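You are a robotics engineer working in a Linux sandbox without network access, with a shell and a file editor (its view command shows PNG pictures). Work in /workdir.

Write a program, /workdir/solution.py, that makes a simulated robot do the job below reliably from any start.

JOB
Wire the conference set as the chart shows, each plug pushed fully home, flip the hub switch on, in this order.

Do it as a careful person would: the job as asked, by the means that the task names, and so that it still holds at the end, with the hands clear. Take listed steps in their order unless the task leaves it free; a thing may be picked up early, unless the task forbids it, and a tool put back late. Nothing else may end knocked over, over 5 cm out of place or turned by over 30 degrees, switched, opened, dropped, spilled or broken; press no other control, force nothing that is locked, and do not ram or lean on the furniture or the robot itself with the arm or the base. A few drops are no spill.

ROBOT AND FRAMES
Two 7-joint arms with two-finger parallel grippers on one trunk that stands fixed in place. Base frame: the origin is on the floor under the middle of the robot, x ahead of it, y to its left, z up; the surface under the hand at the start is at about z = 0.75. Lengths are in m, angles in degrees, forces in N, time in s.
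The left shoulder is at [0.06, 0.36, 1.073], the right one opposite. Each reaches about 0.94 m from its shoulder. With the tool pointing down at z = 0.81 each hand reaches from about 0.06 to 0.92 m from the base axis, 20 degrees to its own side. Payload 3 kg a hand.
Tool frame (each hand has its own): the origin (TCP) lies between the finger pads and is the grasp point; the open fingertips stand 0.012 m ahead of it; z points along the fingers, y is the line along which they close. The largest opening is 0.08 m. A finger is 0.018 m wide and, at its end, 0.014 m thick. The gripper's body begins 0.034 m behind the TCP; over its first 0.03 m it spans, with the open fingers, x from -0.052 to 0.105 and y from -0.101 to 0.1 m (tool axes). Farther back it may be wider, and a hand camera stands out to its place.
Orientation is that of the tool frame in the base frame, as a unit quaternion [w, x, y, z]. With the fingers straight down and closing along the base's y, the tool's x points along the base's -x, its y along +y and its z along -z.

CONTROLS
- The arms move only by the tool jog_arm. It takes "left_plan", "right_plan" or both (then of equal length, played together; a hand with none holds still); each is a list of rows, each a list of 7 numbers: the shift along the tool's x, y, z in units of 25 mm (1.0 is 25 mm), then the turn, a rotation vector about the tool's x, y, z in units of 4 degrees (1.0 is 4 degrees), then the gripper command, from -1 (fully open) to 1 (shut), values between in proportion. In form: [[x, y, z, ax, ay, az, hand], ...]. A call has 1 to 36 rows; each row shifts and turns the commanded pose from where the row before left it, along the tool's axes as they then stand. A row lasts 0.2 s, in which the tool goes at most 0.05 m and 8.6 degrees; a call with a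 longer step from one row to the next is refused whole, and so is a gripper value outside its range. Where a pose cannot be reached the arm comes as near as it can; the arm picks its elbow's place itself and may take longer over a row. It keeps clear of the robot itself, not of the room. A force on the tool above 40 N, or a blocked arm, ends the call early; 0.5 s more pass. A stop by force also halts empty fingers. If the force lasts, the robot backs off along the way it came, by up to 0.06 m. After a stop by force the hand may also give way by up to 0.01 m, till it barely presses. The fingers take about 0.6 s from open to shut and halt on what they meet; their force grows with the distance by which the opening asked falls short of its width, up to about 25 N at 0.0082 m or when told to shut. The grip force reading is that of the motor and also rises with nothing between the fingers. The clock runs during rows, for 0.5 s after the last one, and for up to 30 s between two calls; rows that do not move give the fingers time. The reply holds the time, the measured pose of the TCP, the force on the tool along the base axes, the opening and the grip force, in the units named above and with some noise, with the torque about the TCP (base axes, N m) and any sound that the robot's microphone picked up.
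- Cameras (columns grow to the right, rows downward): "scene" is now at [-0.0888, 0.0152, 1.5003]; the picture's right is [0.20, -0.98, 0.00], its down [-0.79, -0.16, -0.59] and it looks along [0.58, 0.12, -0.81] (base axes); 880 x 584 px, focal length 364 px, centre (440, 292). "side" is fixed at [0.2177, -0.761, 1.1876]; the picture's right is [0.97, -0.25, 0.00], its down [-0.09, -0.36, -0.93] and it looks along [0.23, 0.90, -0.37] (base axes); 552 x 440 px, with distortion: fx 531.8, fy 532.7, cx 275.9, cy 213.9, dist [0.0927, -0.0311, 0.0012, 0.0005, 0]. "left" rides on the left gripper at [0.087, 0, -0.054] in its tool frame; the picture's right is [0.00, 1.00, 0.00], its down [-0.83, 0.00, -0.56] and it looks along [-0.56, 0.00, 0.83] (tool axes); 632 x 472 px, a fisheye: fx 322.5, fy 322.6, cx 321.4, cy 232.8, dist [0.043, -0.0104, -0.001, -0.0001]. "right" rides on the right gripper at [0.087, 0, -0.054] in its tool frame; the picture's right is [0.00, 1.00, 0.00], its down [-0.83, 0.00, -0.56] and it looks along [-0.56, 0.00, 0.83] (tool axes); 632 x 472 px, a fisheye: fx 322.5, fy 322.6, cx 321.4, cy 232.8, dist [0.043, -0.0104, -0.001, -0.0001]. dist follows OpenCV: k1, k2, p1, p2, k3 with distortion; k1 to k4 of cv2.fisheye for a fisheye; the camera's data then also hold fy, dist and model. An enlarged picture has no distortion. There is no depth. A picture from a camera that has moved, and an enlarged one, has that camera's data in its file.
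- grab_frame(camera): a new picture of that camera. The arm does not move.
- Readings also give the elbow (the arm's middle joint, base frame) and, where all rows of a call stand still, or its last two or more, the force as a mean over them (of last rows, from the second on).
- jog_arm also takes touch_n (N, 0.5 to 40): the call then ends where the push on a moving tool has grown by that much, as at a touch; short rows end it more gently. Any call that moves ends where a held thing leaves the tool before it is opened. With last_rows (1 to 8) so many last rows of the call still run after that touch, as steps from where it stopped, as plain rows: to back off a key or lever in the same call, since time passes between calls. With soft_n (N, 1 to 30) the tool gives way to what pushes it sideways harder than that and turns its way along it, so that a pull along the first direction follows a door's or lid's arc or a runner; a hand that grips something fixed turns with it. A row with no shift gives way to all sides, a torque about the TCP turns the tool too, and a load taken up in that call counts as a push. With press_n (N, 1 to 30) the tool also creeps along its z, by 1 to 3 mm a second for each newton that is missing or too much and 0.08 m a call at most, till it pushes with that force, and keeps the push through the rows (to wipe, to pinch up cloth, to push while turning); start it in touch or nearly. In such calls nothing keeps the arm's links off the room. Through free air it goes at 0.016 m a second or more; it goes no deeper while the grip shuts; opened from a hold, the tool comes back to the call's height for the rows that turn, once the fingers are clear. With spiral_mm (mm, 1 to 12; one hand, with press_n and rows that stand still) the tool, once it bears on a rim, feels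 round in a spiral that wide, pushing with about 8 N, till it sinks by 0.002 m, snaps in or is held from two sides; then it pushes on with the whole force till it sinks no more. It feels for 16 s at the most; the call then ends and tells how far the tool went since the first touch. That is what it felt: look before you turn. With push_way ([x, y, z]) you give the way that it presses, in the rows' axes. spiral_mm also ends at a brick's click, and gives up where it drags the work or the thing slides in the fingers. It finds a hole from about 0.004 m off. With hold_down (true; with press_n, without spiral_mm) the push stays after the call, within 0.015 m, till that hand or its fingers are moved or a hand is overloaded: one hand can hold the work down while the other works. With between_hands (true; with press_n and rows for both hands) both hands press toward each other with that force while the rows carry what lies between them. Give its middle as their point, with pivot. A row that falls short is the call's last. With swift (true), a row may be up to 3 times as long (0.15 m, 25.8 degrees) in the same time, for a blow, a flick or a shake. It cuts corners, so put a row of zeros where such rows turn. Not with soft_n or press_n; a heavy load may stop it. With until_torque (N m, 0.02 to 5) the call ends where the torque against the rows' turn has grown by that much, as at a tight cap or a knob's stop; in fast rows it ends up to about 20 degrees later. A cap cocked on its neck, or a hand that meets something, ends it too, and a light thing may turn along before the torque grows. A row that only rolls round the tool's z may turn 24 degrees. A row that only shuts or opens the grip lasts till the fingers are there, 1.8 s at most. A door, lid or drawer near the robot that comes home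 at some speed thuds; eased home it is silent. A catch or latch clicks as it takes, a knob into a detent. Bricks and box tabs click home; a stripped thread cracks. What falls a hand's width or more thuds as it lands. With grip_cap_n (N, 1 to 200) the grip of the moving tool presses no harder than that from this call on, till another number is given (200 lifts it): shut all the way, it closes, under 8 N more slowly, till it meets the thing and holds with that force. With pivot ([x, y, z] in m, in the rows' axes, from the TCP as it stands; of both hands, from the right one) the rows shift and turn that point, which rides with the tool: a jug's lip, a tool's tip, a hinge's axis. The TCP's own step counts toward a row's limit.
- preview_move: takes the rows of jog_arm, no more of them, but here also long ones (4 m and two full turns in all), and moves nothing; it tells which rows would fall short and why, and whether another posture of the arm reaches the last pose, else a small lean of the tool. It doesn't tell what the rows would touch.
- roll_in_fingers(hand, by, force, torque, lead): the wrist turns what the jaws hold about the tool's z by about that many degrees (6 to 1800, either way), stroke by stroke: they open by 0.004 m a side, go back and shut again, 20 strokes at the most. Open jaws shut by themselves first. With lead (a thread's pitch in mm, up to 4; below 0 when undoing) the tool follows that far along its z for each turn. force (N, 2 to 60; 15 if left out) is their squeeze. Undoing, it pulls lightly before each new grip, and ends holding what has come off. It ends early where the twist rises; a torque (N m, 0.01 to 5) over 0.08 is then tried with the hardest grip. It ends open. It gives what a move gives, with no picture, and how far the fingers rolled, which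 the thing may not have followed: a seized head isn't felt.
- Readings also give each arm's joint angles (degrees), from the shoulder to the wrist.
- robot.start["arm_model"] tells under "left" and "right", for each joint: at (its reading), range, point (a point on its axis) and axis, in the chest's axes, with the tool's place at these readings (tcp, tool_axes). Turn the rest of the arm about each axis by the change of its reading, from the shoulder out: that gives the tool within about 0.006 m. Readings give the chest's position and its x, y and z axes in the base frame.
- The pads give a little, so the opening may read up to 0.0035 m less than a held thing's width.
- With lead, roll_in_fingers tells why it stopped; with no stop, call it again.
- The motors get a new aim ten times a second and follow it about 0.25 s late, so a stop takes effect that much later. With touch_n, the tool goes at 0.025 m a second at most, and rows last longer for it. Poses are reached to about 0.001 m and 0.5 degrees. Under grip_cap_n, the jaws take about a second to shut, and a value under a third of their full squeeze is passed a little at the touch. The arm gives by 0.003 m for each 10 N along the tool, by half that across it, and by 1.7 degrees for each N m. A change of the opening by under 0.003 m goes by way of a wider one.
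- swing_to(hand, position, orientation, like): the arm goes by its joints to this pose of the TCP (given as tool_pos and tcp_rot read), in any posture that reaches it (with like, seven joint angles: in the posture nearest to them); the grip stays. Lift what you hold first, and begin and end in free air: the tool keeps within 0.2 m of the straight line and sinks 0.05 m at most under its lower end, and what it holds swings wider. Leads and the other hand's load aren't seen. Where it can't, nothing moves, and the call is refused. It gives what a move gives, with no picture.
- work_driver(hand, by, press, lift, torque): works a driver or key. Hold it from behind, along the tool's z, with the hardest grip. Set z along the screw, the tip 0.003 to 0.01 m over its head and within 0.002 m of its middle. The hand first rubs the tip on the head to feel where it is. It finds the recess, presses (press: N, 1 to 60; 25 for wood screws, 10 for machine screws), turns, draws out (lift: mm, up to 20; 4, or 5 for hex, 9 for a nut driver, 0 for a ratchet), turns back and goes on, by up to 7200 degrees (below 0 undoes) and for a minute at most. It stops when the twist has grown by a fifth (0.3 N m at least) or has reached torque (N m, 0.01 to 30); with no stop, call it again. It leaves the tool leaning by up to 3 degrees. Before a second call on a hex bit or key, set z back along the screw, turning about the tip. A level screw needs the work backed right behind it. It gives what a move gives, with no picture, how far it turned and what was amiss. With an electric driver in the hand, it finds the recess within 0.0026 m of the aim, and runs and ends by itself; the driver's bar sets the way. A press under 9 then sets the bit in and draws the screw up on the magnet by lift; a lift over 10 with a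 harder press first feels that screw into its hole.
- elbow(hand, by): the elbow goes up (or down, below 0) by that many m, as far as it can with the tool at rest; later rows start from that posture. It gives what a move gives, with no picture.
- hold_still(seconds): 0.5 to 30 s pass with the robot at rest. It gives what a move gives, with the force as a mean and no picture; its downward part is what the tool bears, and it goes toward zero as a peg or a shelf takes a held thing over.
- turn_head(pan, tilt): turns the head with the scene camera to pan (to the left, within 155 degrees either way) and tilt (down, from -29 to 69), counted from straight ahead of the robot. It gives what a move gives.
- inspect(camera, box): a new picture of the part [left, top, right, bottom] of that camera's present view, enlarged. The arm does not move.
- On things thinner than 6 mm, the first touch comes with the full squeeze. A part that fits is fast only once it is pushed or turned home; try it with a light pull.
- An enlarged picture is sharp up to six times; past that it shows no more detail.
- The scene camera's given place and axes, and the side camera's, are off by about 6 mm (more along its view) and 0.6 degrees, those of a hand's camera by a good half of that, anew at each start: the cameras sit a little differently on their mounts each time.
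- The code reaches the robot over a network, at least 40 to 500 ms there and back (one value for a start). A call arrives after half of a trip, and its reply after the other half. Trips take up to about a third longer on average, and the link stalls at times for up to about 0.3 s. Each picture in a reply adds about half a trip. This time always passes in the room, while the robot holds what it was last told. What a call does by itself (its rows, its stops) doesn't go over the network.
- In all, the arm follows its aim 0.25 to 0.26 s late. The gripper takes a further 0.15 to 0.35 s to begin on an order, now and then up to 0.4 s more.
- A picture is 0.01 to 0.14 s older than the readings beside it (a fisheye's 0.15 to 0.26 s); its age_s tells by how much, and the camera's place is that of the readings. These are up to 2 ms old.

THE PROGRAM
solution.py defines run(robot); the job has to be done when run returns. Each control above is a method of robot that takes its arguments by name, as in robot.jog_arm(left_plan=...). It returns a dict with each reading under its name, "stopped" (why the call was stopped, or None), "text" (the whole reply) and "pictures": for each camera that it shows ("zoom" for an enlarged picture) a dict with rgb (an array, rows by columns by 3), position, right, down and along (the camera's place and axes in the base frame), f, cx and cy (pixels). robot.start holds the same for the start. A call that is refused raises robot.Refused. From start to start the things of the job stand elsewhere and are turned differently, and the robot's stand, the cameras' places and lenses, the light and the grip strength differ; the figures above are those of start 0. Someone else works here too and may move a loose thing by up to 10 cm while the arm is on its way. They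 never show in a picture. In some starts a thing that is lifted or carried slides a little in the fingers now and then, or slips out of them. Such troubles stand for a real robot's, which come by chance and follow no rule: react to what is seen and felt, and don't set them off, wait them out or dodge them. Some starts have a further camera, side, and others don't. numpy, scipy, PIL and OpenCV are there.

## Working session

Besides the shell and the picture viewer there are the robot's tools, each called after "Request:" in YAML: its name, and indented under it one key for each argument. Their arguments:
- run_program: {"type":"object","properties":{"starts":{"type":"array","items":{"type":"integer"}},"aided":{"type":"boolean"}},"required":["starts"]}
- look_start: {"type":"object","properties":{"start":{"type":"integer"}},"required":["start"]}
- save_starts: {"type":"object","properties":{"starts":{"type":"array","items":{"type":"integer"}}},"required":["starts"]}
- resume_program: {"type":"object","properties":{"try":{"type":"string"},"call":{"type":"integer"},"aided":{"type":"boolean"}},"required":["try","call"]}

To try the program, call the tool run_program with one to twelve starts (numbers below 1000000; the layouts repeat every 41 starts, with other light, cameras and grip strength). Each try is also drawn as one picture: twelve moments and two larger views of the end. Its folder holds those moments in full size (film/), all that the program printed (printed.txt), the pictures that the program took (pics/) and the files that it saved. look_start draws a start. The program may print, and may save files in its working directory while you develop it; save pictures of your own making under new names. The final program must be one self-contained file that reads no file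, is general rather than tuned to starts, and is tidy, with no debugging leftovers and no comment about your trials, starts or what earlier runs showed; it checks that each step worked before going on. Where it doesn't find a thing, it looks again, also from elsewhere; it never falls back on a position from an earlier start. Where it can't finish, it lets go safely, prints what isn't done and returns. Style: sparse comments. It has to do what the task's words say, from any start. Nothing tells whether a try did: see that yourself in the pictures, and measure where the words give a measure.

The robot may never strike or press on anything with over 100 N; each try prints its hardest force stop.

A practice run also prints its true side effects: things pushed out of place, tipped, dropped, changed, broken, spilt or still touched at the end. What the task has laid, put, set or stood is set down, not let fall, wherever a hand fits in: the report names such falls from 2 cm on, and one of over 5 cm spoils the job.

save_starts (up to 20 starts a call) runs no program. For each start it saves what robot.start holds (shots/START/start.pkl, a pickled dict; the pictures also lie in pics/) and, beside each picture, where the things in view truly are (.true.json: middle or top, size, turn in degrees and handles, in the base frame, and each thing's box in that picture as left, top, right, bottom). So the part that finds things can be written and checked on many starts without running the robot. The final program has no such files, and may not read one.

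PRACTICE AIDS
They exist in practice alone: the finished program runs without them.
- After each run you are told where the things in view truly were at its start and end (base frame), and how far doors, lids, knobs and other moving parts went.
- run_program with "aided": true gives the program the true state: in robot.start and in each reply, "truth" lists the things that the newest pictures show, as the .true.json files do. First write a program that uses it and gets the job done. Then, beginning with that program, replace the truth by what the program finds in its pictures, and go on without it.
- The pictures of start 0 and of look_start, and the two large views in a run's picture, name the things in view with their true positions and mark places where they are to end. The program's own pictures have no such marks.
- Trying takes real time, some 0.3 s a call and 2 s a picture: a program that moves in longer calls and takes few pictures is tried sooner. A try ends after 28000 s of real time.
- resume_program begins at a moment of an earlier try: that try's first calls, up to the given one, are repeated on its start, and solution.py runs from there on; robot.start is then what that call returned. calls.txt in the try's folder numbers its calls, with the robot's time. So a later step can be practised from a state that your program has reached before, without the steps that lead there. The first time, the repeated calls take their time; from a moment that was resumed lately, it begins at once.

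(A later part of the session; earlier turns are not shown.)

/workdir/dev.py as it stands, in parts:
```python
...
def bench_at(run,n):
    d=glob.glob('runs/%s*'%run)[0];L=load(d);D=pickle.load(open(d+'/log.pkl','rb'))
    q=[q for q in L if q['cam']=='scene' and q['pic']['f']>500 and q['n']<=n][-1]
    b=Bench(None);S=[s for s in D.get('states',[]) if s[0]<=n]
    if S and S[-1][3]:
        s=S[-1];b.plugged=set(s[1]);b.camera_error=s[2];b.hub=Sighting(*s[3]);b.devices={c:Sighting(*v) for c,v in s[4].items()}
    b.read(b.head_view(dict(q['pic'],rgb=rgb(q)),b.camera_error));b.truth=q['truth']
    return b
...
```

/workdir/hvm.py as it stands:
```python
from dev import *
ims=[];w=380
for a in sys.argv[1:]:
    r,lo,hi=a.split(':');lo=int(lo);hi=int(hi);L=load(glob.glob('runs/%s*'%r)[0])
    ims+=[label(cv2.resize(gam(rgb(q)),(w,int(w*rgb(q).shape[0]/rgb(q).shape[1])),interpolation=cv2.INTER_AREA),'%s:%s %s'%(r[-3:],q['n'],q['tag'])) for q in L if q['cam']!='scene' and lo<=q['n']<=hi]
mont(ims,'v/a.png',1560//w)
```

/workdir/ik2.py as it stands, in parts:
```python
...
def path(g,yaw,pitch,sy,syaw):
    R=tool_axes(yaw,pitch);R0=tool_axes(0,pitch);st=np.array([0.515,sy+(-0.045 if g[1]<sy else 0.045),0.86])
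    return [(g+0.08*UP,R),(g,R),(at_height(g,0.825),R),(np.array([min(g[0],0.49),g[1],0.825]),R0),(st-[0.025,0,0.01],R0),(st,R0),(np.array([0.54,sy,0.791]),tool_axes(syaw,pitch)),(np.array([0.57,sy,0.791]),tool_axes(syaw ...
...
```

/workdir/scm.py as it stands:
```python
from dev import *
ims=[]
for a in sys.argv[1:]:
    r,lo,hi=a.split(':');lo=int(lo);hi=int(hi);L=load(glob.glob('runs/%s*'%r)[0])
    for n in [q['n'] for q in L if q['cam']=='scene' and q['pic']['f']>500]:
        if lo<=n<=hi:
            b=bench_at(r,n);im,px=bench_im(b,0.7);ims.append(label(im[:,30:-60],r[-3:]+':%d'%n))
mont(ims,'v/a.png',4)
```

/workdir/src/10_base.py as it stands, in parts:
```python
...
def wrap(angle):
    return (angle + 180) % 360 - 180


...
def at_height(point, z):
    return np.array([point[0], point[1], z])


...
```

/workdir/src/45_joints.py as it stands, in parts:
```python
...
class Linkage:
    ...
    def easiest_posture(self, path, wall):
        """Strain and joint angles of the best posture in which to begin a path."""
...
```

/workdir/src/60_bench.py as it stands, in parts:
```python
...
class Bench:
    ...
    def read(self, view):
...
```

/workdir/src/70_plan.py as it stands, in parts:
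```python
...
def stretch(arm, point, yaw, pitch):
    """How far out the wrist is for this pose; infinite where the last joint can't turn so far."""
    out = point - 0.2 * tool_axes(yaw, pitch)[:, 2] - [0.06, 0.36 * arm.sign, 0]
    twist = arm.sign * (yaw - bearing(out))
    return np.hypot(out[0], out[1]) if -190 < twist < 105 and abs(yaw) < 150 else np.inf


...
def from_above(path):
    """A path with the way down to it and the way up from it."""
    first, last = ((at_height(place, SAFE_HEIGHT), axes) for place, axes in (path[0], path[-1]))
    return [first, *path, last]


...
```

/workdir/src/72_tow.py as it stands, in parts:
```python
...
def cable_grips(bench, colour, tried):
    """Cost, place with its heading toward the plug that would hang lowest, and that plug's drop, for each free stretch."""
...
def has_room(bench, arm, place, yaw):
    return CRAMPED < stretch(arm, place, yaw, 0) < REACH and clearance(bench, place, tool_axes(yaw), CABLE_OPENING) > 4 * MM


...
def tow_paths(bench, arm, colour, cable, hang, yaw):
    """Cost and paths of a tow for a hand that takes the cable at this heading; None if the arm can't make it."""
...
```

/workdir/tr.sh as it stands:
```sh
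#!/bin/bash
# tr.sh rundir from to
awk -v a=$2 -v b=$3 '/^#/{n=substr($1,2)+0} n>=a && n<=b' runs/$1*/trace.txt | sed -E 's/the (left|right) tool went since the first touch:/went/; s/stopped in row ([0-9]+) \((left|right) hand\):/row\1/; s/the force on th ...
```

View /workdir/v/a.png

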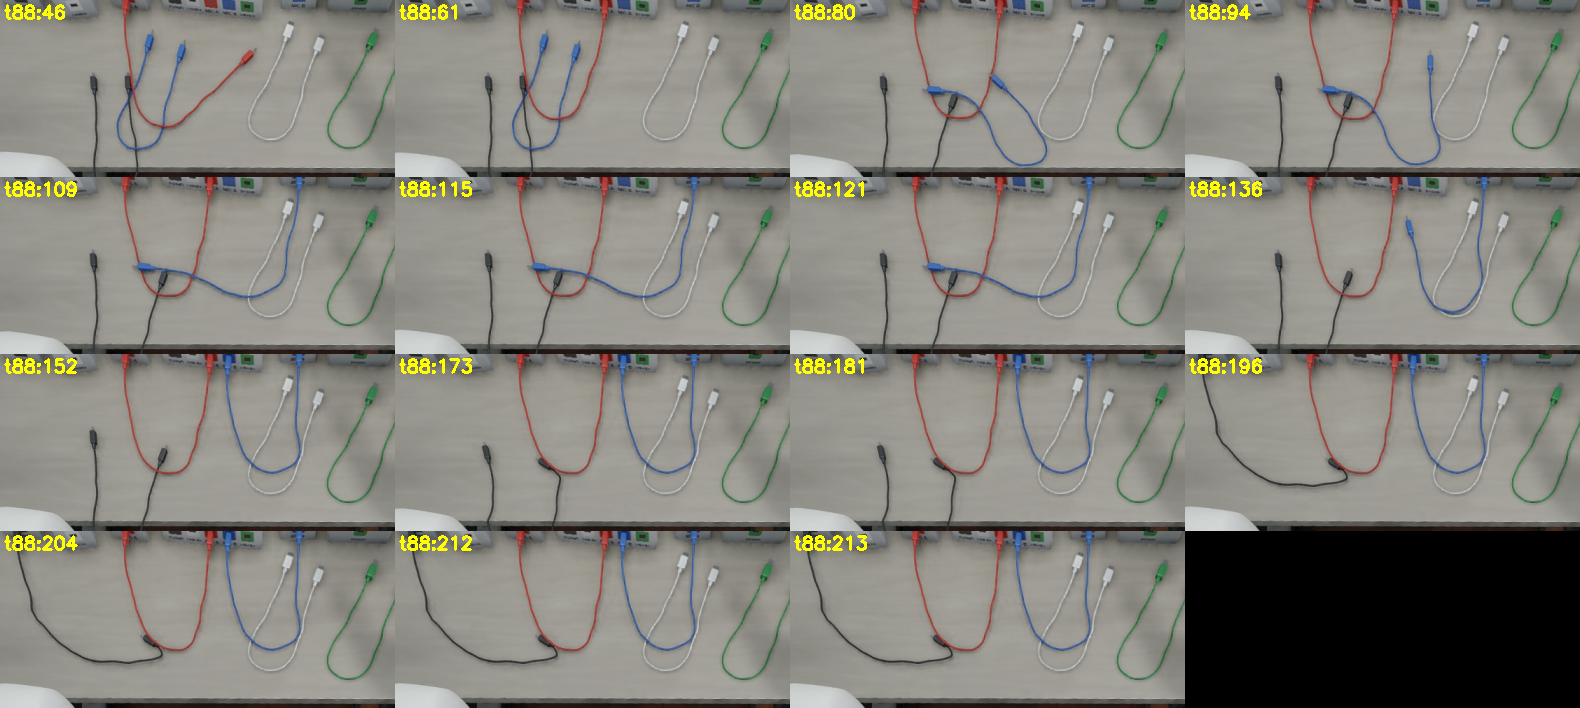

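```bash
cd /workdir && python hvm.py 036_start88:153:210; ./tr.sh 036_start88 60 80 | grep -E 'best_tow|pull_out' | cut -c1-200;  ./tr.sh 036_start88 152 172 | cut -c1-200; cat t2.py
```

```text
 > best_tow blue Tow(r [(311, 232, 762, 140), (292, 217, 856, 140), (332, 222, 1044, 140), (490, 240, 1116, 135), (286, 36, 810, 135)])
#69 143.8 r pull_out [310. 230.7 762.3] F [-0.1, 0.9, -0.5] w 0.0025 
#70 151.9 r pull_out [310.2 219.5 933.9] F [-0.3, 0.1, 0.0] w 0.0024 
#71 160.1 r pull_out [ 392.9 230.1 1071.2] F [-0.1, 0.7, -0.8] w 0.0024 
#72 165.4 r pull_out [ 491.6 241.5 1119. ] F [1.0, -0.3, -0.9] w 0.0024 
#73 173.5 r pull_out [302.4 53.3 871.8] F [-0.5, 0.6, -0.6] w 0.0024 
#74 175.7 r pull_out [287.5 38.1 813.1] F [0.0, -0.3, -0.2] w 0.0025 
#75 177.6 r pull_out [287.7 38.2 813.2] F [0.1, -0.1, 0.3] w 0.0704 
#76 179.1 r pull_out [289.5 37.3 852.1] F [0.5, -0.1, -0.3] w 0.0704 
 > pull_out blue True
#153 355.8 l make_room [ 599.9 464.5 1370.1] F [0.4, -0.1, -0.3] w 0.0189 
 > refused swing_to it found no way there; nothing moved
#154 358.7 r hover [ 358.5 67.4 1099.4] F [0.4, 0.3, -0.2] w 0.0699 [ 52 -6 3 121 0 65 54] e-316 [41 9 2 95 5 77 41]
 > refused swing_to it found no way there; nothing moved
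#155 360.8 r hover [ 312.5 218.3 1039.5] F [0.1, 1.0, 1.2] w 0.0699 [ 66 16 1 102 0 62 65] e-209 [65 20 -2 93 3 68 62]
 > refused swing_to it found no way there; nothing moved
#156 364.1 r hover [264.3 369.6 980. ] F [-0.1, 0.3, 0.8] w 0.0699 [ 51 51 40 64 -31 75 86] e-104 
#157 367.2 r hover [265.9 367.8 839.9] F [0.1, -0.3, 0.4] w 0.0145 [ 37 78 70 66 -70 76 97] e-106 
 > fit_cable black S([267. 370.9] 173.1 1.00)
#159 369.9 r set_fingers [267.3 369.9 777.7] F [0.3, 0.6, 0.3] w 0.0145 
#160 373.1 r set_fingers [267.5 371. 762.3] F [0.7, 0.3, -0.2] w 0.0145 touch
#161 374.2 r set_fingers [267.5 371.1 762.3] F [0.2, 0.1, -1.1] w 0.0145 
#162 375.7 r pull_out [267.5 371.1 762.3] F [0.4, 0.3, -0.5] w 0.0019 
#163 383.8 r pull_out [306.8 360.2 931.8] F [-0.2, 0.0, -0.2] w 0.0019 
#164 391.9 r pull_out [ 380.3 297.1 1056.4] F [-0.2, 1.1, -1.1] w 0.0019 
#165 398.5 r pull_out [ 487.8 226.6 1104.4] F [0.5, 0.5, -1.0] w 0.0019 
#166 406.6 r pull_out [258.4 358.6 852.7] F [0.1, -0.1, 0.1] w 0.0019 
#167 408.3 r pull_out [245.9 366.6 808.5] F [-0.5, 0.3, -0.9] w 0.0019 
#168 410.2 r pull_out [246. 366.8 808.3] F [0.0, -1.4, -1.1] w 0.0699 
#169 412.2 r pull_out [247.9 365.9 849.6] F [1.0, 0.0, 0.4] w 0.0699 
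 > pull_out black True
#170 413.4 r rise [247.7 365.9 849.5] F [0.0, 0.4, 0.6] w 0.0699 right hand out of reach, approached as far as the arm can: row 1 (row 1: the arm would meet the other arm; short by 0.042 m and 0.0 deg
#171 417.6 r rest [ 450.5 -235.9 1220.1] F [0.5, -0.9, -0.3] w 0.0699 [ 5 -28 10 124 5 83 13] e-350 
#172 420.4 l rest [ 449.9 464.6 1219.9] F [-1.1, 0.2, -0.9] w 0.0189 [ -2 -28 -10 125 -5 83 -10] e372 
 > bench 173 plugged 4 empty 6 [2, 2, 0, 0, 2]
 > best_grip black hub Grip(r [371. 246.] yaw 54 p0 roll 0 style (False, 0, 0) hold [-18. 0. 6.3])
exec(open('dev.py').read())
S=shot(2)
class FR: start=S
def mkbench(mid=0.013,x=0.59):
    b=Bench(None);b.hub=Sighting(np.array([x,mid,0.782]),0,1)
    for c,y in dict(black=.39,white=.29,red=.18,blue=-.17,green=-.31).items(): b.devices[c]=Sighting(np.array([x,mid+y,0.782]),0,1)
    b.lines={c:np.empty((0,3)) for c in KINDS}
    return b
arms=[Arm(FR,'left'),Arm(FR,'right')]
if __name__=='__main__':
  for c,end,pts in (('green','device',product((0.40,0.44,0.5),(-0.35,-0.25,-0.15))),('white','device',product((0.40,0.52),(-0.2,-0.05,0.1))),('green','hub',product((0.40,0.52),(-0.3,))),('blue','device',product((0.40,0.52),(0.3,0.1)))):
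    for x,y in pts:
        o=[];t=time.time()
        for yaw in (-35,-10,10,35):
            b=mkbench();g=best_grip(b,arms,c,Sighting(np.array([x,y,0.756]),yaw,1),end,Counter())
            o.append('None' if g is None else '%s p%d t%d %s %.2f %s'%(g.arm.side[0],g.pitch,g.style[3],'S' if g.socket else 'tow' if g.hold is None else 'relay',g.arm.linkage.ease(g.posture,route(b,g),0.53),g.posture[[0,2,4,5]].round().astype(int)))
        print(c,end,x,y,*o,'%.1fs'%(time.time()-t),sep=' | ')
```

View /workdir/v/a.png

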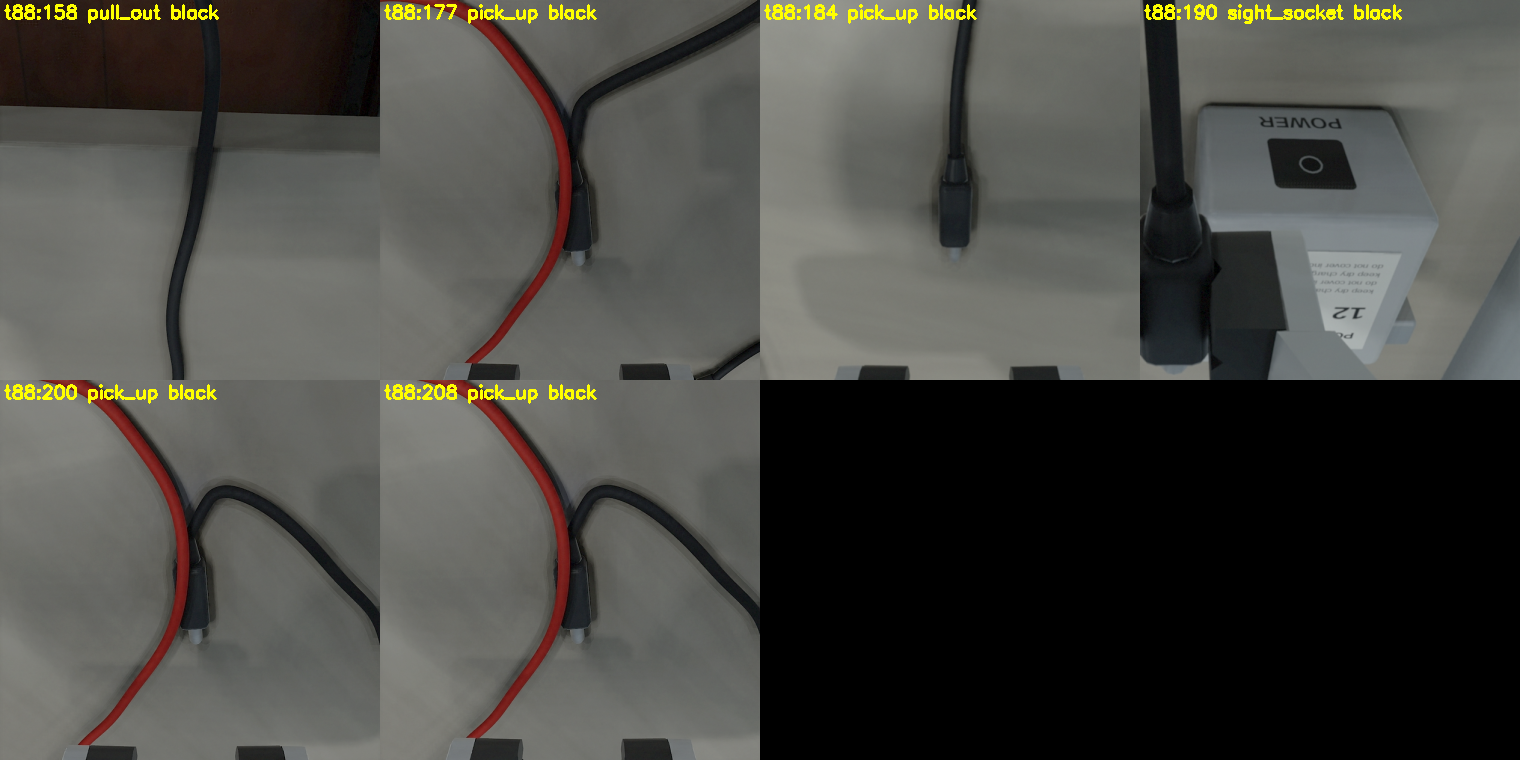

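```bash
cd /workdir && cat > t19.py <<'E'
exec(open('t2.py').read().split("if __name__")[0])
b=bench_at(sys.argv[1],int(sys.argv[2]));c=sys.argv[3]
print(len(b.lines[c]),b.middle)
for cost,cable,hang in sorted(cable_grips(b,c,[]),key=lambda o:o[0])[:14]:
    o=[]
    for arm,turn in product(arms,(0,180)):
        yaw=wrap(cable.yaw+turn);place=at_height(cable.point,0.762)
        p=tow_paths(b,arm,c,cable,hang,yaw)
        if p:
            s,_=arm.linkage.easiest_posture(from_above(p[1]+p[2]),b.wall);o.append('%s%d ok %.1f strain %.1f above %s'%(arm.side[0],yaw,p[0],s,p[1][-1][0].round(2)))
        else: o.append('%s%d st %.2f room %d'%(arm.side[0],yaw,stretch(arm,place,yaw,0),has_room(b,arm,place,yaw)))
    print('%.1f'%cost,cable.point[:2].round(3),'%.2f'%hang,*o,sep=' | ')
E
python t19.py 036_start88 212 black
```

```text
96 0.11465063705134274
0.7 | [0.334 0.245] | 0.08 | l-77 st 0.30 room 0 | l102 st inf room 0 | r-77 st inf room 0 | r102 ok 1.5 strain 0.2 above [0.45 0.2  0.88]
0.8 | [0.333 0.255] | 0.08 | l-81 st 0.29 room 0 | l98 st inf room 0 | r-81 st inf room 0 | r98 ok 1.5 strain inf above [0.45 0.2  0.89]
1.0 | [0.331 0.265] | 0.09 | l-80 st 0.29 room 0 | l99 st inf room 0 | r-80 st inf room 0 | r99 ok 1.5 strain inf above [0.45 0.2  0.9 ]
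1.1 | [0.33  0.275] | 0.11 | l-80 st 0.28 room 0 | l99 st inf room 0 | r-80 st inf room 0 | r99 ok 3.1 strain inf above [0.47 0.22 0.91]
1.2 | [0.328 0.285] | 0.12 | l-83 st 0.28 room 0 | l96 st inf room 0 | r-83 st inf room 0 | r96 st 0.70 room 1
1.3 | [0.327 0.295] | 0.12 | l-91 st 0.28 room 0 | l88 st 0.28 room 0 | r-91 st inf room 0 | r88 st 0.71 room 1
1.4 | [0.328 0.305] | 0.14 | l-96 st 0.27 room 0 | l83 st 0.27 room 0 | r-96 st inf room 0 | r83 st 0.72 room 1
1.6 | [0.33  0.315] | 0.14 | l-94 st 0.27 room 0 | l85 st 0.27 room 0 | r-94 st inf room 0 | r85 st 0.73 room 1
1.7 | [0.33  0.325] | 0.15 | l-90 st 0.27 room 0 | l89 st 0.27 room 0 | r-90 st inf room 0 | r89 st 0.74 room 1
1.8 | [0.33  0.335] | 0.16 | l-90 st 0.27 room 0 | l89 st 0.27 room 0 | r-90 st inf room 0 | r89 st 0.75 room 1
1.9 | [0.33  0.345] | 0.17 | l-90 st 0.27 room 0 | l89 st 0.27 room 0 | r-90 st inf room 0 | r89 st 0.75 room 1
2.0 | [0.33  0.355] | 0.18 | l-94 st 0.27 room 0 | l85 st 0.27 room 0 | r-94 st inf room 0 | r85 st 0.76 room 1
2.2 | [0.331 0.365] | 0.20 | l-99 st 0.27 room 0 | l80 st 0.27 room 0 | r-99 st inf room 0 | r80 st 0.77 room 1
2.3 | [0.333 0.374] | 0.21 | l-103 st 0.27 room 0 | l76 st 0.27 room 0 | r-103 st inf room 0 | r76 st 0.78 room 0
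```

```bash
cd /workdir && python scm.py 036_start100:40:305; ./tr.sh 036_start100 60 210 | grep -E '> (best_t|pick_up|find_s|pull|bench|fit_c)|push_in.*touch|pull_out.*touch' | cut -c1-170
```

```text
 > bench 62 plugged 2 empty 8 [2, 2, 0, 2, 2]
 > pick_up blue device Grip(r [433. 43.] yaw 49 p20 roll -8 style (False, 20, 0) hold [-26. 0. 12.2])
 > bench 76 plugged 2 empty 8 [2, 2, 0, 2, 2]
 > pick_up blue device Grip(l [455. -18.] yaw -30 p25 roll 0 style (False, 25, 0) hold [-30. 0. 9.4])
 > find_socket blue S([ 585.5 -165.3] 7.0 0.99)
#88 184.5 l push_in [ 549.5 -170.7 793. ] F [-1.5, -0.4, 0.0] w 0.0113 touch
#89 186.1 l push_in [ 549.6 -170.4 792.5] F [-1.8, -1.0, 0.7] w 0.0113 touch
 > bench 101 plugged 2 empty 8 [2, 2, 0, 2, 2]
 > pick_up blue hub Grip(l [459. 70.] yaw 42 p0 roll 0 style (False, 0, 0) hold [-18. 0. 7.8])
 > find_socket blue S([592.5 -25.9] -0.3 0.99)
#112 228.6 l push_in [573.6 -25.6 789.9] F [3.6, -1.0, -1.6] w 0.0112 touch
#113 230.3 l push_in [576.3 -25.8 789.8] F [1.8, -2.4, -1.3] w 0.0112 heard: snap touch
 > bench 117 plugged 3 empty 7 [2, 2, 0, 1, 2]
 > pick_up blue device Grip(l [ 478. -200.] yaw -39 p25 roll 0 style (False, 25, 0) hold [-30. 0. 9.7])
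 > find_socket blue S([ 590.6 -164.9] 7.3 0.99)
#129 261.6 l push_in [ 549.5 -171.7 792.5] F [-0.9, 0.0, 0.6] w 0.0114 touch
#130 263.3 l push_in [ 549.8 -171.4 792.8] F [-2.1, 0.0, -0.3] w 0.0114 touch
 > bench 142 plugged 3 empty 7 [2, 2, 0, 0, 2]
 > best_tow blue Tow(l [(424, -22, 762, -3), (404, 4, 814, -3), (404, 0, 918, -3), (444, -29, 976, -150), (316, -103, 810, -150)])
 > fit_cable blue S([423.9 -21.3] 180.0 1.00)
#151 299.4 l pull_out [421.7 -15.5 775.1] F [2.1, -0.6, -1.1] w 0.0025 touch
 > pull_out blue False
 > bench 158 plugged 3 empty 7 [2, 2, 0, 0, 2]
 > best_tow blue Tow(l [(400, -14, 762, 12), (360, -7, 825, 12), (378, -14, 949, 12), (455, -25, 1011, -120), (363, -184, 810, -120)])
 > fit_cable blue S([399.6 -14.2] -161.7 0.86)
#167 326.9 l pull_out [397.2 -13.7 769.5] F [3.0, -0.9, 0.2] w 0.0026 touch
 > pull_out blue False
 > bench 174 plugged 3 empty 7 [2, 2, 0, 1, 2]
 > best_tow blue Tow(l [(474, -46, 762, 43), (453, -63, 804, 43), (453, -62, 886, 43), (460, -44, 941, 0), (348, -44, 810, 0)])
 > fit_cable blue S([469.7 -42.3] 51.6 0.99)
 > pull_out blue True
 > bench 189 plugged 3 empty 7 [2, 2, 0, 0, 2]
 > best_tow blue Tow(r [(358, 29, 762, 21), (325, 50, 816, 21), (341, 60, 924, 21), (449, 52, 983, 135), (339, 162, 810, 135)])
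 > fit_cable blue S([357.8 29.5] -158.7 0.97)
#198 388.0 r pull_out [349.4 35.2 779.6] F [2.7, -1.3, -0.2] w 0.0027 touch
 > pull_out blue False
 > bench 205 plugged 3 empty 7 [2, 2, 0, 1, 2]
 > pick_up blue device None
 > bench 211 plugged 3 empty 7 [2, 2, 0, 1, 2]
```

View /workdir/v/a.png

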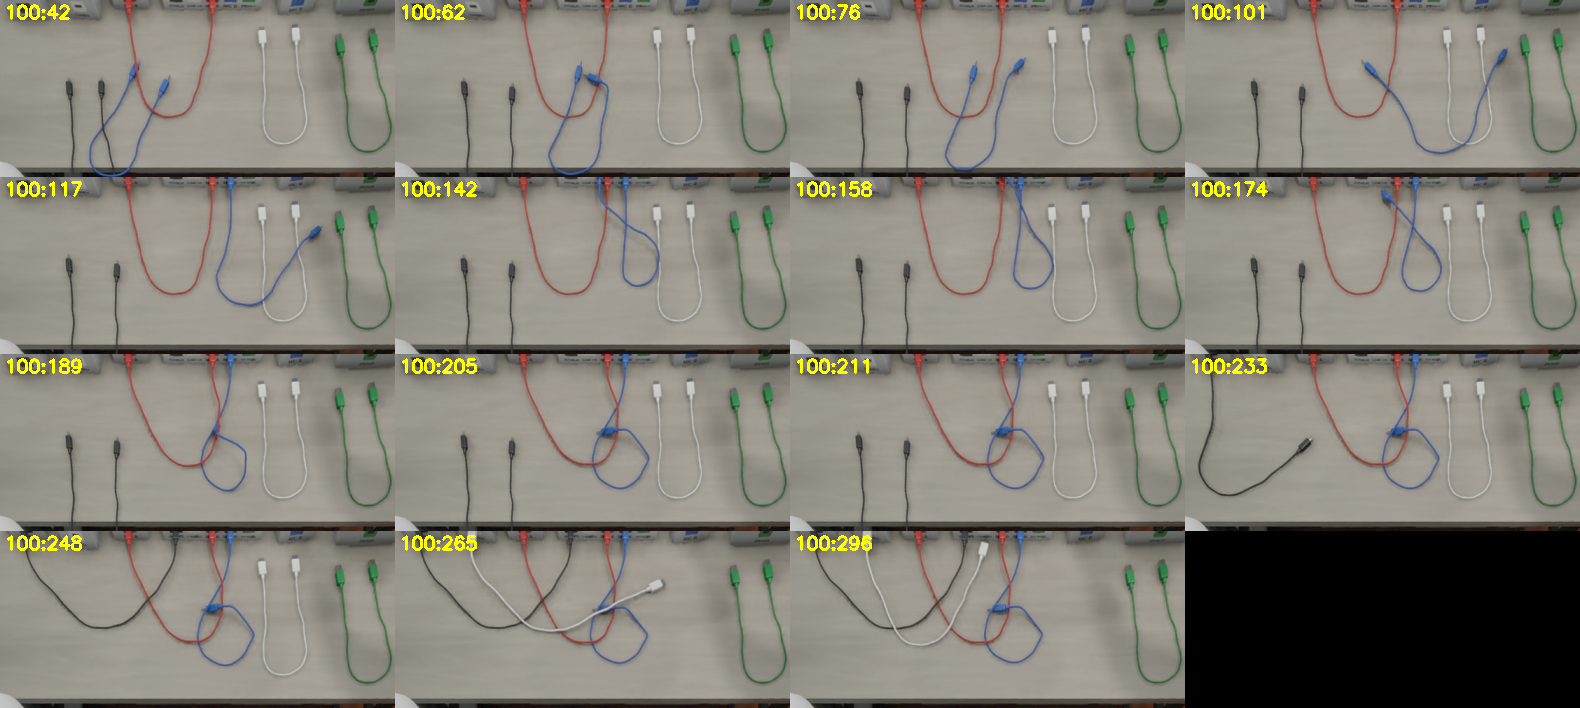

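```bash
cd /workdir && ./tr.sh 036_start100 79 92 | cut -c1-150; ./tr.sh 036_start100 120 142 | cut -c1-150; python hvm.py 036_start100:77:88 036_start100:118:130 036_start100:266:303
```

```text
#79 167.8 l hover [457.5 -11.8 844.3] F [1.0, -0.2, 0.9] w 0.0219 [ 44 21 -1 143 -3 -8 3] e231 
 > fit_plug blue S([468.5 -25.8] -30.5 0.75)
 > best_grip blue device Grip(l [455. -18.] yaw -30 p25 roll 0 style (False, 25, 0) hold [-30. 0. 8.5])
#81 170.4 l set_fingers [454.6 -18.2 780.5] F [0.1, 0.6, -0.5] w 0.0219 
#82 172.5 l set_fingers [454.7 -18. 765.5] F [0.9, 0.1, -0.1] w 0.0219 
#83 173.9 l pick_up [454.8 -18. 765.5] F [0.6, 0.4, -0.2] w 0.0113 
#84 176.3 l pick_up [455.2 -17.7 825.3] F [0.1, 0.7, -0.1] w 0.0113 
 > pick_up blue device Grip(l [455. -18.] yaw -30 p25 roll 0 style (False, 25, 0) hold [-30. 0. 9.4])
#85 178.5 l sight_socket [ 520.2 -120.2 885.1] F [0.6, -0.6, -0.1] w 0.0113 [ 96 42 -48 113 22 24 40] e104 
 > find_socket blue S([ 585.5 -165.3] 7.0 0.99)
#87 181.5 l push_in [ 537.2 -171.8 791.3] F [-0.2, -0.4, -0.3] w 0.0113 
#88 184.5 l push_in [ 549.5 -170.7 793. ] F [-1.5, -0.4, 0.0] w 0.0113 touch
#89 186.1 l push_in [ 549.6 -170.4 792.5] F [-1.8, -1.0, 0.7] w 0.0113 touch
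#90 188.3 l pin_is_in [ 548.9 -170. 797.9] F [0.3, -0.9, -0.1] w 0.0113 
#91 189.4 l pin_is_in [ 549.6 -170. 792.2] F [-4.4, -0.6, 3.6] w 0.0113 
 > pin_is_in False
#92 191.0 l push_in [ 528.4 -172.3 791.9] F [-0.3, 0.1, 0.1] w 0.0113 
#120 245.0 l hover [ 481. -195.7 844.2] F [-1.1, -0.5, 0.3] w 0.0223 [ 52 37 0 111 -1 7 0] e159 
 > fit_plug blue S([ 489.8 -209.9] -39.0 0.76)
 > best_grip blue device Grip(l [ 477. -200.] yaw -39 p25 roll 0 style (False, 25, 0) hold [-30. 0. 8.5])
#122 247.6 l set_fingers [ 477.7 -199.3 780.6] F [0.1, -0.3, 0.0] w 0.0223 
#123 250.5 l set_fingers [ 477.4 -199.6 765.6] F [0.6, -0.1, -1.0] w 0.0223 
#124 251.7 l pick_up [ 477.6 -200.1 765.9] F [0.1, 0.6, 0.6] w 0.0114 
#125 254.2 l pick_up [ 477.5 -200. 824.9] F [-0.4, 0.7, 0.6] w 0.0114 
 > pick_up blue device Grip(l [ 478. -200.] yaw -39 p25 roll 0 style (False, 25, 0) hold [-30. 0. 9.7])
#126 256.2 l sight_socket [ 525.2 -121.1 884.4] F [0.3, 0.2, -0.5] w 0.0114 [ 88 38 -41 113 9 22 48] e118 
 > find_socket blue S([ 590.6 -164.9] 7.3 0.99)
#128 259.2 l push_in [ 542.4 -170.6 791.8] F [0.5, -0.3, 0.0] w 0.0114 
#129 261.6 l push_in [ 549.5 -171.7 792.5] F [-0.9, 0.0, 0.6] w 0.0114 touch
#130 263.3 l push_in [ 549.8 -171.4 792.8] F [-2.1, 0.0, -0.3] w 0.0114 touch
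#131 265.4 l pin_is_in [ 548.3 -170.9 798.7] F [0.3, -0.1, 0.0] w 0.0114 
#132 266.6 l pin_is_in [ 549.6 -171. 793.3] F [-1.4, 0.3, -0.5] w 0.0114 
 > pin_is_in False
#133 268.2 l push_in [ 527.5 -173.5 792.2] F [-0.3, 0.0, -0.2] w 0.0114 
#134 269.4 l push_in [ 517.8 -174.1 831.8] F [0.4, -0.2, 0.5] w 0.0114 
 > push_in None
#135 271.2 l lay_down [ 470.9 -213.9 783.4] F [0.5, 0.0, 0.0] w 0.0114 
#136 273.5 l lay_down [ 470.7 -214.2 765.4] F [0.2, 0.2, 0.7] w 0.0114 touch
#137 274.7 l lay_down [ 470.3 -214.1 765.4] F [0.6, -0.3, -0.2] w 0.0223 
#138 275.9 l lay_down [ 470.3 -213.9 806. ] F [0.4, 0.2, 0.9] w 0.0223 
 > lay_down None
#139 277.3 l rise [ 468.6 -214. 980.9] F [1.0, -0.1, -1.6] w 0.0223 
#140 280.8 l rest [ 450. 361.4 1220.1] F [-0.1, -0.8, 0.1] w 0.0223 [ 0 -30 0 127 0 84 0] e359 heard: thud
#141 282.7 r rest [ 450.1 -338.8 1219.6] F [-0.4, 0.5, 0.4] w 0.0222 [ 1 -30 2 126 1 84 2] e-357 
 > bench 142 plugged 3 empty 7 [2, 2, 0, 0, 2]
 > best_tow blue Tow(l [(424, -22, 762, -3), (404, 4, 814, -3), (404, 0, 918, -3), (444, -29, 976, -150), (316, -103, 810, -150)])
```

View /workdir/v/a.png

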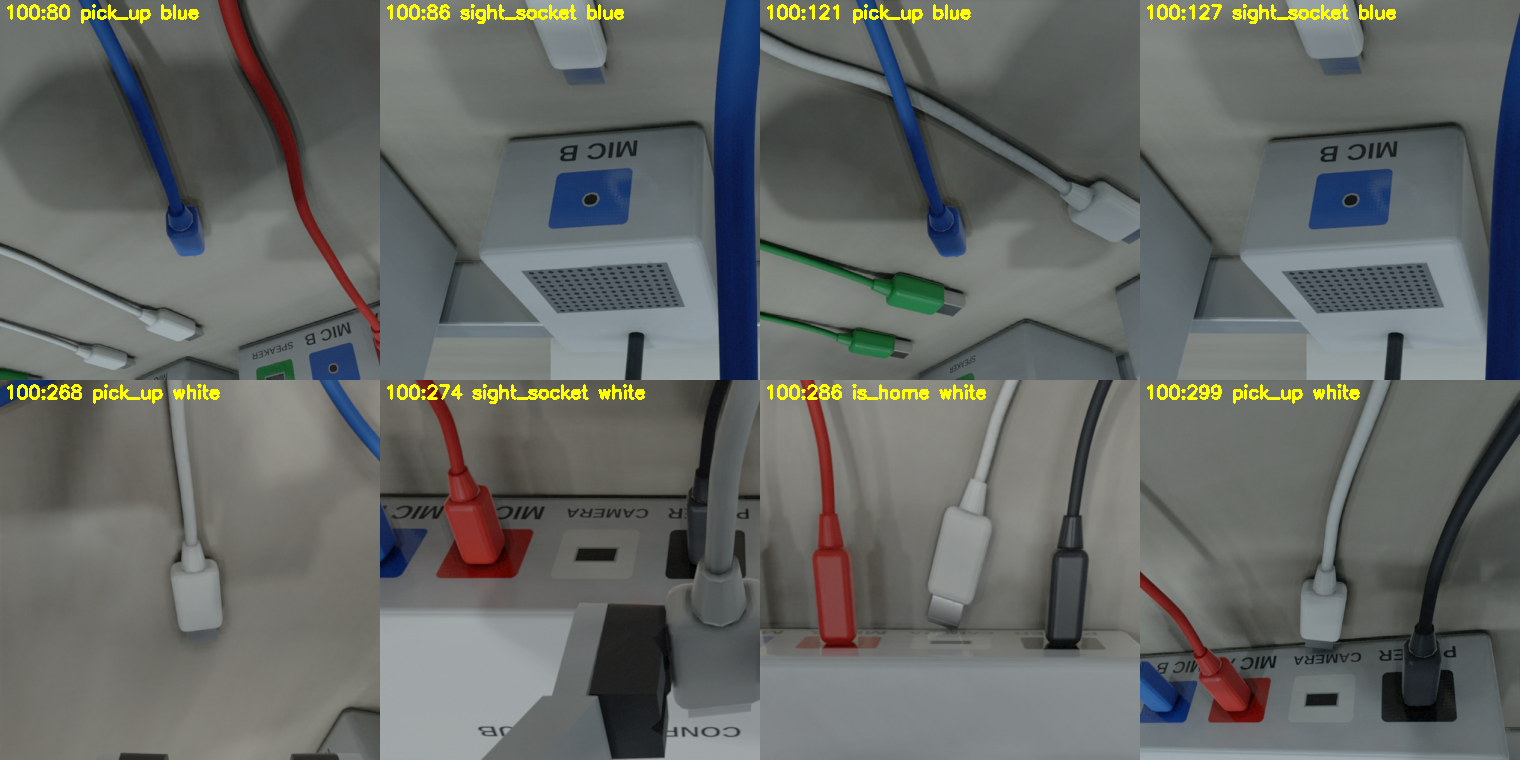

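```bash
cd /workdir && cat > ins.py <<'E'
import glob,re,sys,os
import numpy as np
def insertions(lo='029',hi='999'):
  out=[]
  for d in sorted(glob.glob('runs/0*')):
    if not lo<=d[5:8]<=hi or d[5:8] in('031','032') or not os.path.exists(d+'/trace.txt'): continue
    T=open(d+'/trace.txt').read().split('\n');cur=None;n=0;towed=set()
    for l in T:
        if l.startswith('#'): n=int(l.split()[0][1:])
        if '> pull_out' in l: towed.add(l.split()[2])
        if '> fit_plug' in l: fit=(n+1,[float(x) for x in re.findall(r'-?\d+\.?\d*',l)])
        if '> pick_up' in l and 'Grip' in l: pk=dict(c=l.split()[2],end=l.split()[3],p=int(re.findall(r' p(\d+)',l)[0]),arm=re.findall(r'Grip\((.)',l)[0],roll=int(re.findall(r'roll (-?\d+)',l)[0]),turn=int(re.findall(r'(-?\d+)\) hold',l)[0]),n=fit[0],fit=fit[1],run=d,towed=l.split()[2] in towed)
        if '> find_socket' in l and 'None' not in l: cur=[l];ns=n+1
        elif cur is not None:
            cur.append(l)
            if 'let_go' in l or 'lay_down' in l:
                P=[x for x in cur if ('push_in' in x or 'push_by_boot' in x) and x.startswith('#') and ('touch' in x or 'snap' in x)]
                res='miss' if 'lay_down' in l else 'boot' if any('boot' in x for x in cur) else 'first' if P and 'snap' in P[0] else 'second'
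                out.append(dict(pk,res=res,ns=ns,sock=[float(x) for x in re.findall(r'-?\d+\.?\d*',cur[0])],lines=cur));cur=None
  return out
if __name__=='__main__':
    from collections import Counter
    I=insertions(*sys.argv[1:]);print(len(I))
    for key in (('c','end'),('arm','p'),('towed',),('roll',),('turn',)):
        for k in sorted({tuple(i[a] for a in key) for i in I}):
            C=Counter(i['res'] for i in I if tuple(i[a] for a in key)==k);print(key,k,[C[r] for r in('first','second','boot','miss')])
E
python ins.py; ./tr.sh 036_start100 268 286 | cut -c1-130
```

```text
216
('c', 'end') ('black', 'device') [21, 0, 2, 2]
('c', 'end') ('black', 'hub') [19, 2, 0, 0]
('c', 'end') ('blue', 'device') [16, 3, 2, 2]
('c', 'end') ('blue', 'hub') [18, 2, 1, 2]
('c', 'end') ('green', 'device') [18, 0, 1, 0]
('c', 'end') ('green', 'hub') [14, 3, 2, 0]
('c', 'end') ('red', 'device') [21, 0, 1, 0]
('c', 'end') ('red', 'hub') [20, 2, 0, 0]
('c', 'end') ('white', 'device') [18, 2, 0, 1]
('c', 'end') ('white', 'hub') [14, 0, 7, 0]
('arm', 'p') ('l', 0) [51, 6, 6, 0]
('arm', 'p') ('l', 8) [24, 0, 3, 1]
('arm', 'p') ('l', 14) [7, 0, 0, 1]
('arm', 'p') ('l', 20) [14, 2, 0, 0]
('arm', 'p') ('l', 25) [20, 2, 1, 3]
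('arm', 'p') ('r', 0) [29, 3, 4, 1]
('arm', 'p') ('r', 8) [6, 1, 1, 0]
('arm', 'p') ('r', 14) [6, 0, 0, 0]
('arm', 'p') ('r', 20) [4, 0, 0, 0]
('arm', 'p') ('r', 25) [18, 0, 1, 1]
('towed',) (False,) [117, 8, 11, 2]
('towed',) (True,) [62, 6, 5, 5]
('roll',) (-8,) [2, 2, 1, 0]
('roll',) (0,) [175, 12, 8, 7]
('roll',) (8,) [2, 0, 7, 0]
('turn',) (-10,) [1, 0, 0, 0]
('turn',) (0,) [178, 14, 16, 7]
#269 524.4 r set_fingers [488.5 -88.7 782. ] F [0.3, -0.2, 0.8] w 0.0269 
#270 526.6 r set_fingers [488.5 -88.5 766.4] F [0.3, -0.6, -0.5] w 0.0269 
#271 527.7 r pick_up [488.4 -88.5 766.7] F [-0.1, 0.2, 1.2] w 0.0169 
#272 530.9 r pick_up [489.1 -88.5 825.1] F [0.3, -0.2, -0.1] w 0.0168 
 > pick_up white hub Grip(r [488. -88.] yaw -62 p0 roll 8 style (False, 0, 0) hold [-18. 0. 10.2])
#273 533.7 r sight_socket [527.5 93.9 871.8] F [0.3, 0.6, -0.4] w 0.0168 [ 29 33 17 104 -13 45 52] e-222 
 > find_socket white S([592.8 49.8] -0.4 0.99)
#275 536.5 r push_in [561.4 50.7 791.5] F [0.3, 0.0, 0.0] w 0.0166 
#276 538.8 r push_in [567.3 50. 792.2] F [-1.7, -0.7, 0.3] w 0.0165 touch
#277 540.3 r push_in [567.3 50.4 791.9] F [-1.8, 0.6, -0.2] w 0.0167 touch
#278 542.0 r pin_is_in [567.6 49.3 794.8] F [-0.7, -0.4, 2.2] w 0.0165 touch
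#279 543.0 r pin_is_in [567.3 50.5 794.4] F [-1.1, -0.6, 4.5] w 0.0165 
 > pin_is_in True
 > push_in Grip(r [488. -88.] yaw -62 p0 roll 8 style (False, 0, 0) hold [-18. 0. 10.2])
#280 544.8 r push_by_boot [567.2 50.5 794.6] F [0.7, -0.2, -0.7] w 0.0234 
#281 546.0 r push_by_boot [542.8 50.6 784.4] F [0.0, 0.5, -0.8] w 0.0234 
#282 547.2 r push_by_boot [542.8 50.8 784.6] F [0.6, 0.4, 0.0] w 0.0 
 > push_by_boot None
#283 548.4 r let_go [542.8 50.7 784.6] F [-0.5, -0.5, -0.3] w 0.0238 
#284 550.7 r let_go [498.2 50.2 980.3] F [-0.4, -0.2, -0.1] w 0.0238 
#285 552.3 r is_home [633.2 50.6 993.9] F [-0.6, -0.2, -0.1] w 0.0238 
 > fit_seated_plug white S([587.2 69.9] -5.4 0.25)
 > fit_front S([593.9 69.2] 0.0 0.58)
 > boot_grip white hub Grip(r [545. 70.] yaw 0 p0 roll 0 style None hold None)
```

```bash
cd /workdir && python - <<'E'
from ins import *
I=insertions()
a=[]
for i in I:
    if i['roll']:
        L=[l for l in i['lines'] if l.startswith('#') and ('push_in' in l or 'pin_is' in l)]
        hold=[l for l in i['lines'] if '> push_in' in l][0].split('hold')[-1]
        print(i['run'][5:],i['n'],i['c'],i['end'],i['arm'],i['p'],i['roll'],'yaw',i['fit'][2],i['res'],hold,i['sock'][:2],'\n     ',*[' '.join(re.search(r'\[.*?\]',l).group(0).split())+re.search(r'F (\[.*?\])',l).group(1).replace(' ','') for l in L[:4]],L[0].split()[-1])
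        a.append('%s:%d:%d'%(i['run'][5:],i['ns'],i['ns']))
os.system('python hvm.py '+' '.join(a[:12]))
E
```

```text
029_start94 65 blue hub r 8 8 yaw 0.0 first    > push_in True [581.2, -25.0] 
      [539.9 -22.2 792.4][0.3,1.0,-0.4] [560.2 -23.1 792.8][-2.3,-0.8,2.3] 0.0111
030_start86 92 white hub l 8 8 yaw -70.5 boot    > push_in True [575.5, 58.2] 
      [539.6 56.9 794.4][0.1,0.1,0.4] [545.6 57.6 793.3][0.2,-0.4,-0.2] [552.8 58. 794.3][4.4,0.1,-1.1] [551.5 58. 796.2][-1.4,0.2,1.0] 0.0161
033_start127 102 white hub l 0 8 yaw -70.0 boot  [-18.    0.   11.7]) [580.4, 58.3] 
      [548.2 59. 793.7][0.4,-0.4,0.1] [564.8 59.3 793.3][2.7,-0.8,-1.6] [568.7 59.1 793.4][2.0,-1.3,0.2] [568.4 59.1 793.2][0.0,1.0,-0.1] 0.0159
034_start97 71 black device l 8 8 yaw -25.5 first  [-22.    0.   11.1]) [567.6, 401.2] 
      [531.5 402.3 793.4][-0.6,-0.1,0.5] [571. 400.8 792.9][-0.5,-0.8,-0.7] 0.0113
035_start101 203 black device l 8 -8 yaw 55.5 first  [-22.    0.   10.4]) [590.3, 422.8] 
      [555. 422.1 792. ][-0.2,-0.7,1.0] [571.7 423.4 791.6][-0.8,2.0,0.4] 0.0111
035_start101 271 green hub r 0 -8 yaw 23.5 first  [-18.    0.    9.3]) [569.4, -63.7] 
      [534. -63.2 791.6][0.3,-1.0,-0.4] [558.2 -65. 790.3][1.9,-0.5,-0.6] 0.0153
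035_start83 147 white hub l 0 8 yaw -76.5 boot  [-18.    0.    9.2]) [583.8, 94.6] 
      [552.4 93.6 790.1][0.8,0.0,0.0] [561.1 94.3 791.9][1.7,0.0,-0.2] [562. 94.6 791.7][3.4,-0.9,-1.7] [561.7 94.6 791.8][-0.3,-0.1,0.1] 0.0163
036_start100 268 white hub r 0 8 yaw -62.0 boot  [-18.    0.   10.2]) [592.8, 49.8] 
      [561.4 50.7 791.5][0.3,0.0,0.0] [567.3 50. 792.2][-1.7,-0.7,0.3] [567.3 50.4 791.9][-1.8,0.6,-0.2] [567.6 49.3 794.8][-0.7,-0.4,2.2] 0.0166
036_start84 107 white hub l 0 8 yaw -73.0 boot  [-18.   0.  10.]) [575.4, 55.9] 
      [544.3 56.6 792.2][-0.6,0.0,-0.3] [554.7 55.5 792.3][1.9,-0.4,0.9] [555.2 55.6 792.2][0.0,-1.9,-0.6] [555.1 55.7 792.2][0.0,-1.1,-0.7] 0.0166
036_start84 129 green hub r 0 -8 yaw 28.5 second  [-18.   0.   9.]) [575.2, -58.0] 
      [539.2 -55.9 791. ][0.0,0.1,-0.3] [554.2 -56.4 791.2][2.4,1.2,-0.5] [557.3 -56.5 791.3][0.5,0.2,0.3] 0.0156
036_start85 107 green hub r 0 -8 yaw 29.5 boot  [-18.    0.    9.5]) [593.0, -63.5] 
      [556.8 -64. 790.5][1.0,1.0,0.2] [571.2 -63. 791.9][1.5,0.2,-1.2] [571.6 -63. 791.8][1.6,0.0,0.4] [570.7 -63.1 791.7][-2.0,0.4,0.8] 0.0154
036_start90 132 green device r 25 8 yaw 18.0 boot  [-30.    0.   12.1]) [593.1, -307.4] 
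      [ 545.8 -306.9 793. ][0.2,-0.3,-0.7] [ 559.8 -306.2 794.9][1.5,0.0,0.3] [ 560. -306.1 794.8][0.7,-0.5,-0.1] [ 560. -306.1 795.4][-0.8,0.9,0.1] 0.0146
036_start90 154 green hub r 0 -8 yaw 31.5 second  [-18.    0.    9.2]) [579.9, -53.5] 
      [544.8 -51.4 791.8][0.1,-1.3,-0.5] [559.8 -51.3 791.5][3.2,1.2,-0.6] [565.3 -52. 791.3][2.8,1.1,-0.6] 0.0155
036_start99 93 white hub l 8 8 yaw -66.5 boot  [-22.    0.   12.2]) [580.1, 53.9] 
      [544.8 54.4 794.4][-0.1,0.0,0.5] [549.9 54.1 794.4][-0.1,-0.8,0.0] [556.1 55.4 794.6][1.9,-0.6,0.1] [555.9 55.5 794.6][0.0,-0.3,0.9] 0.0162
```

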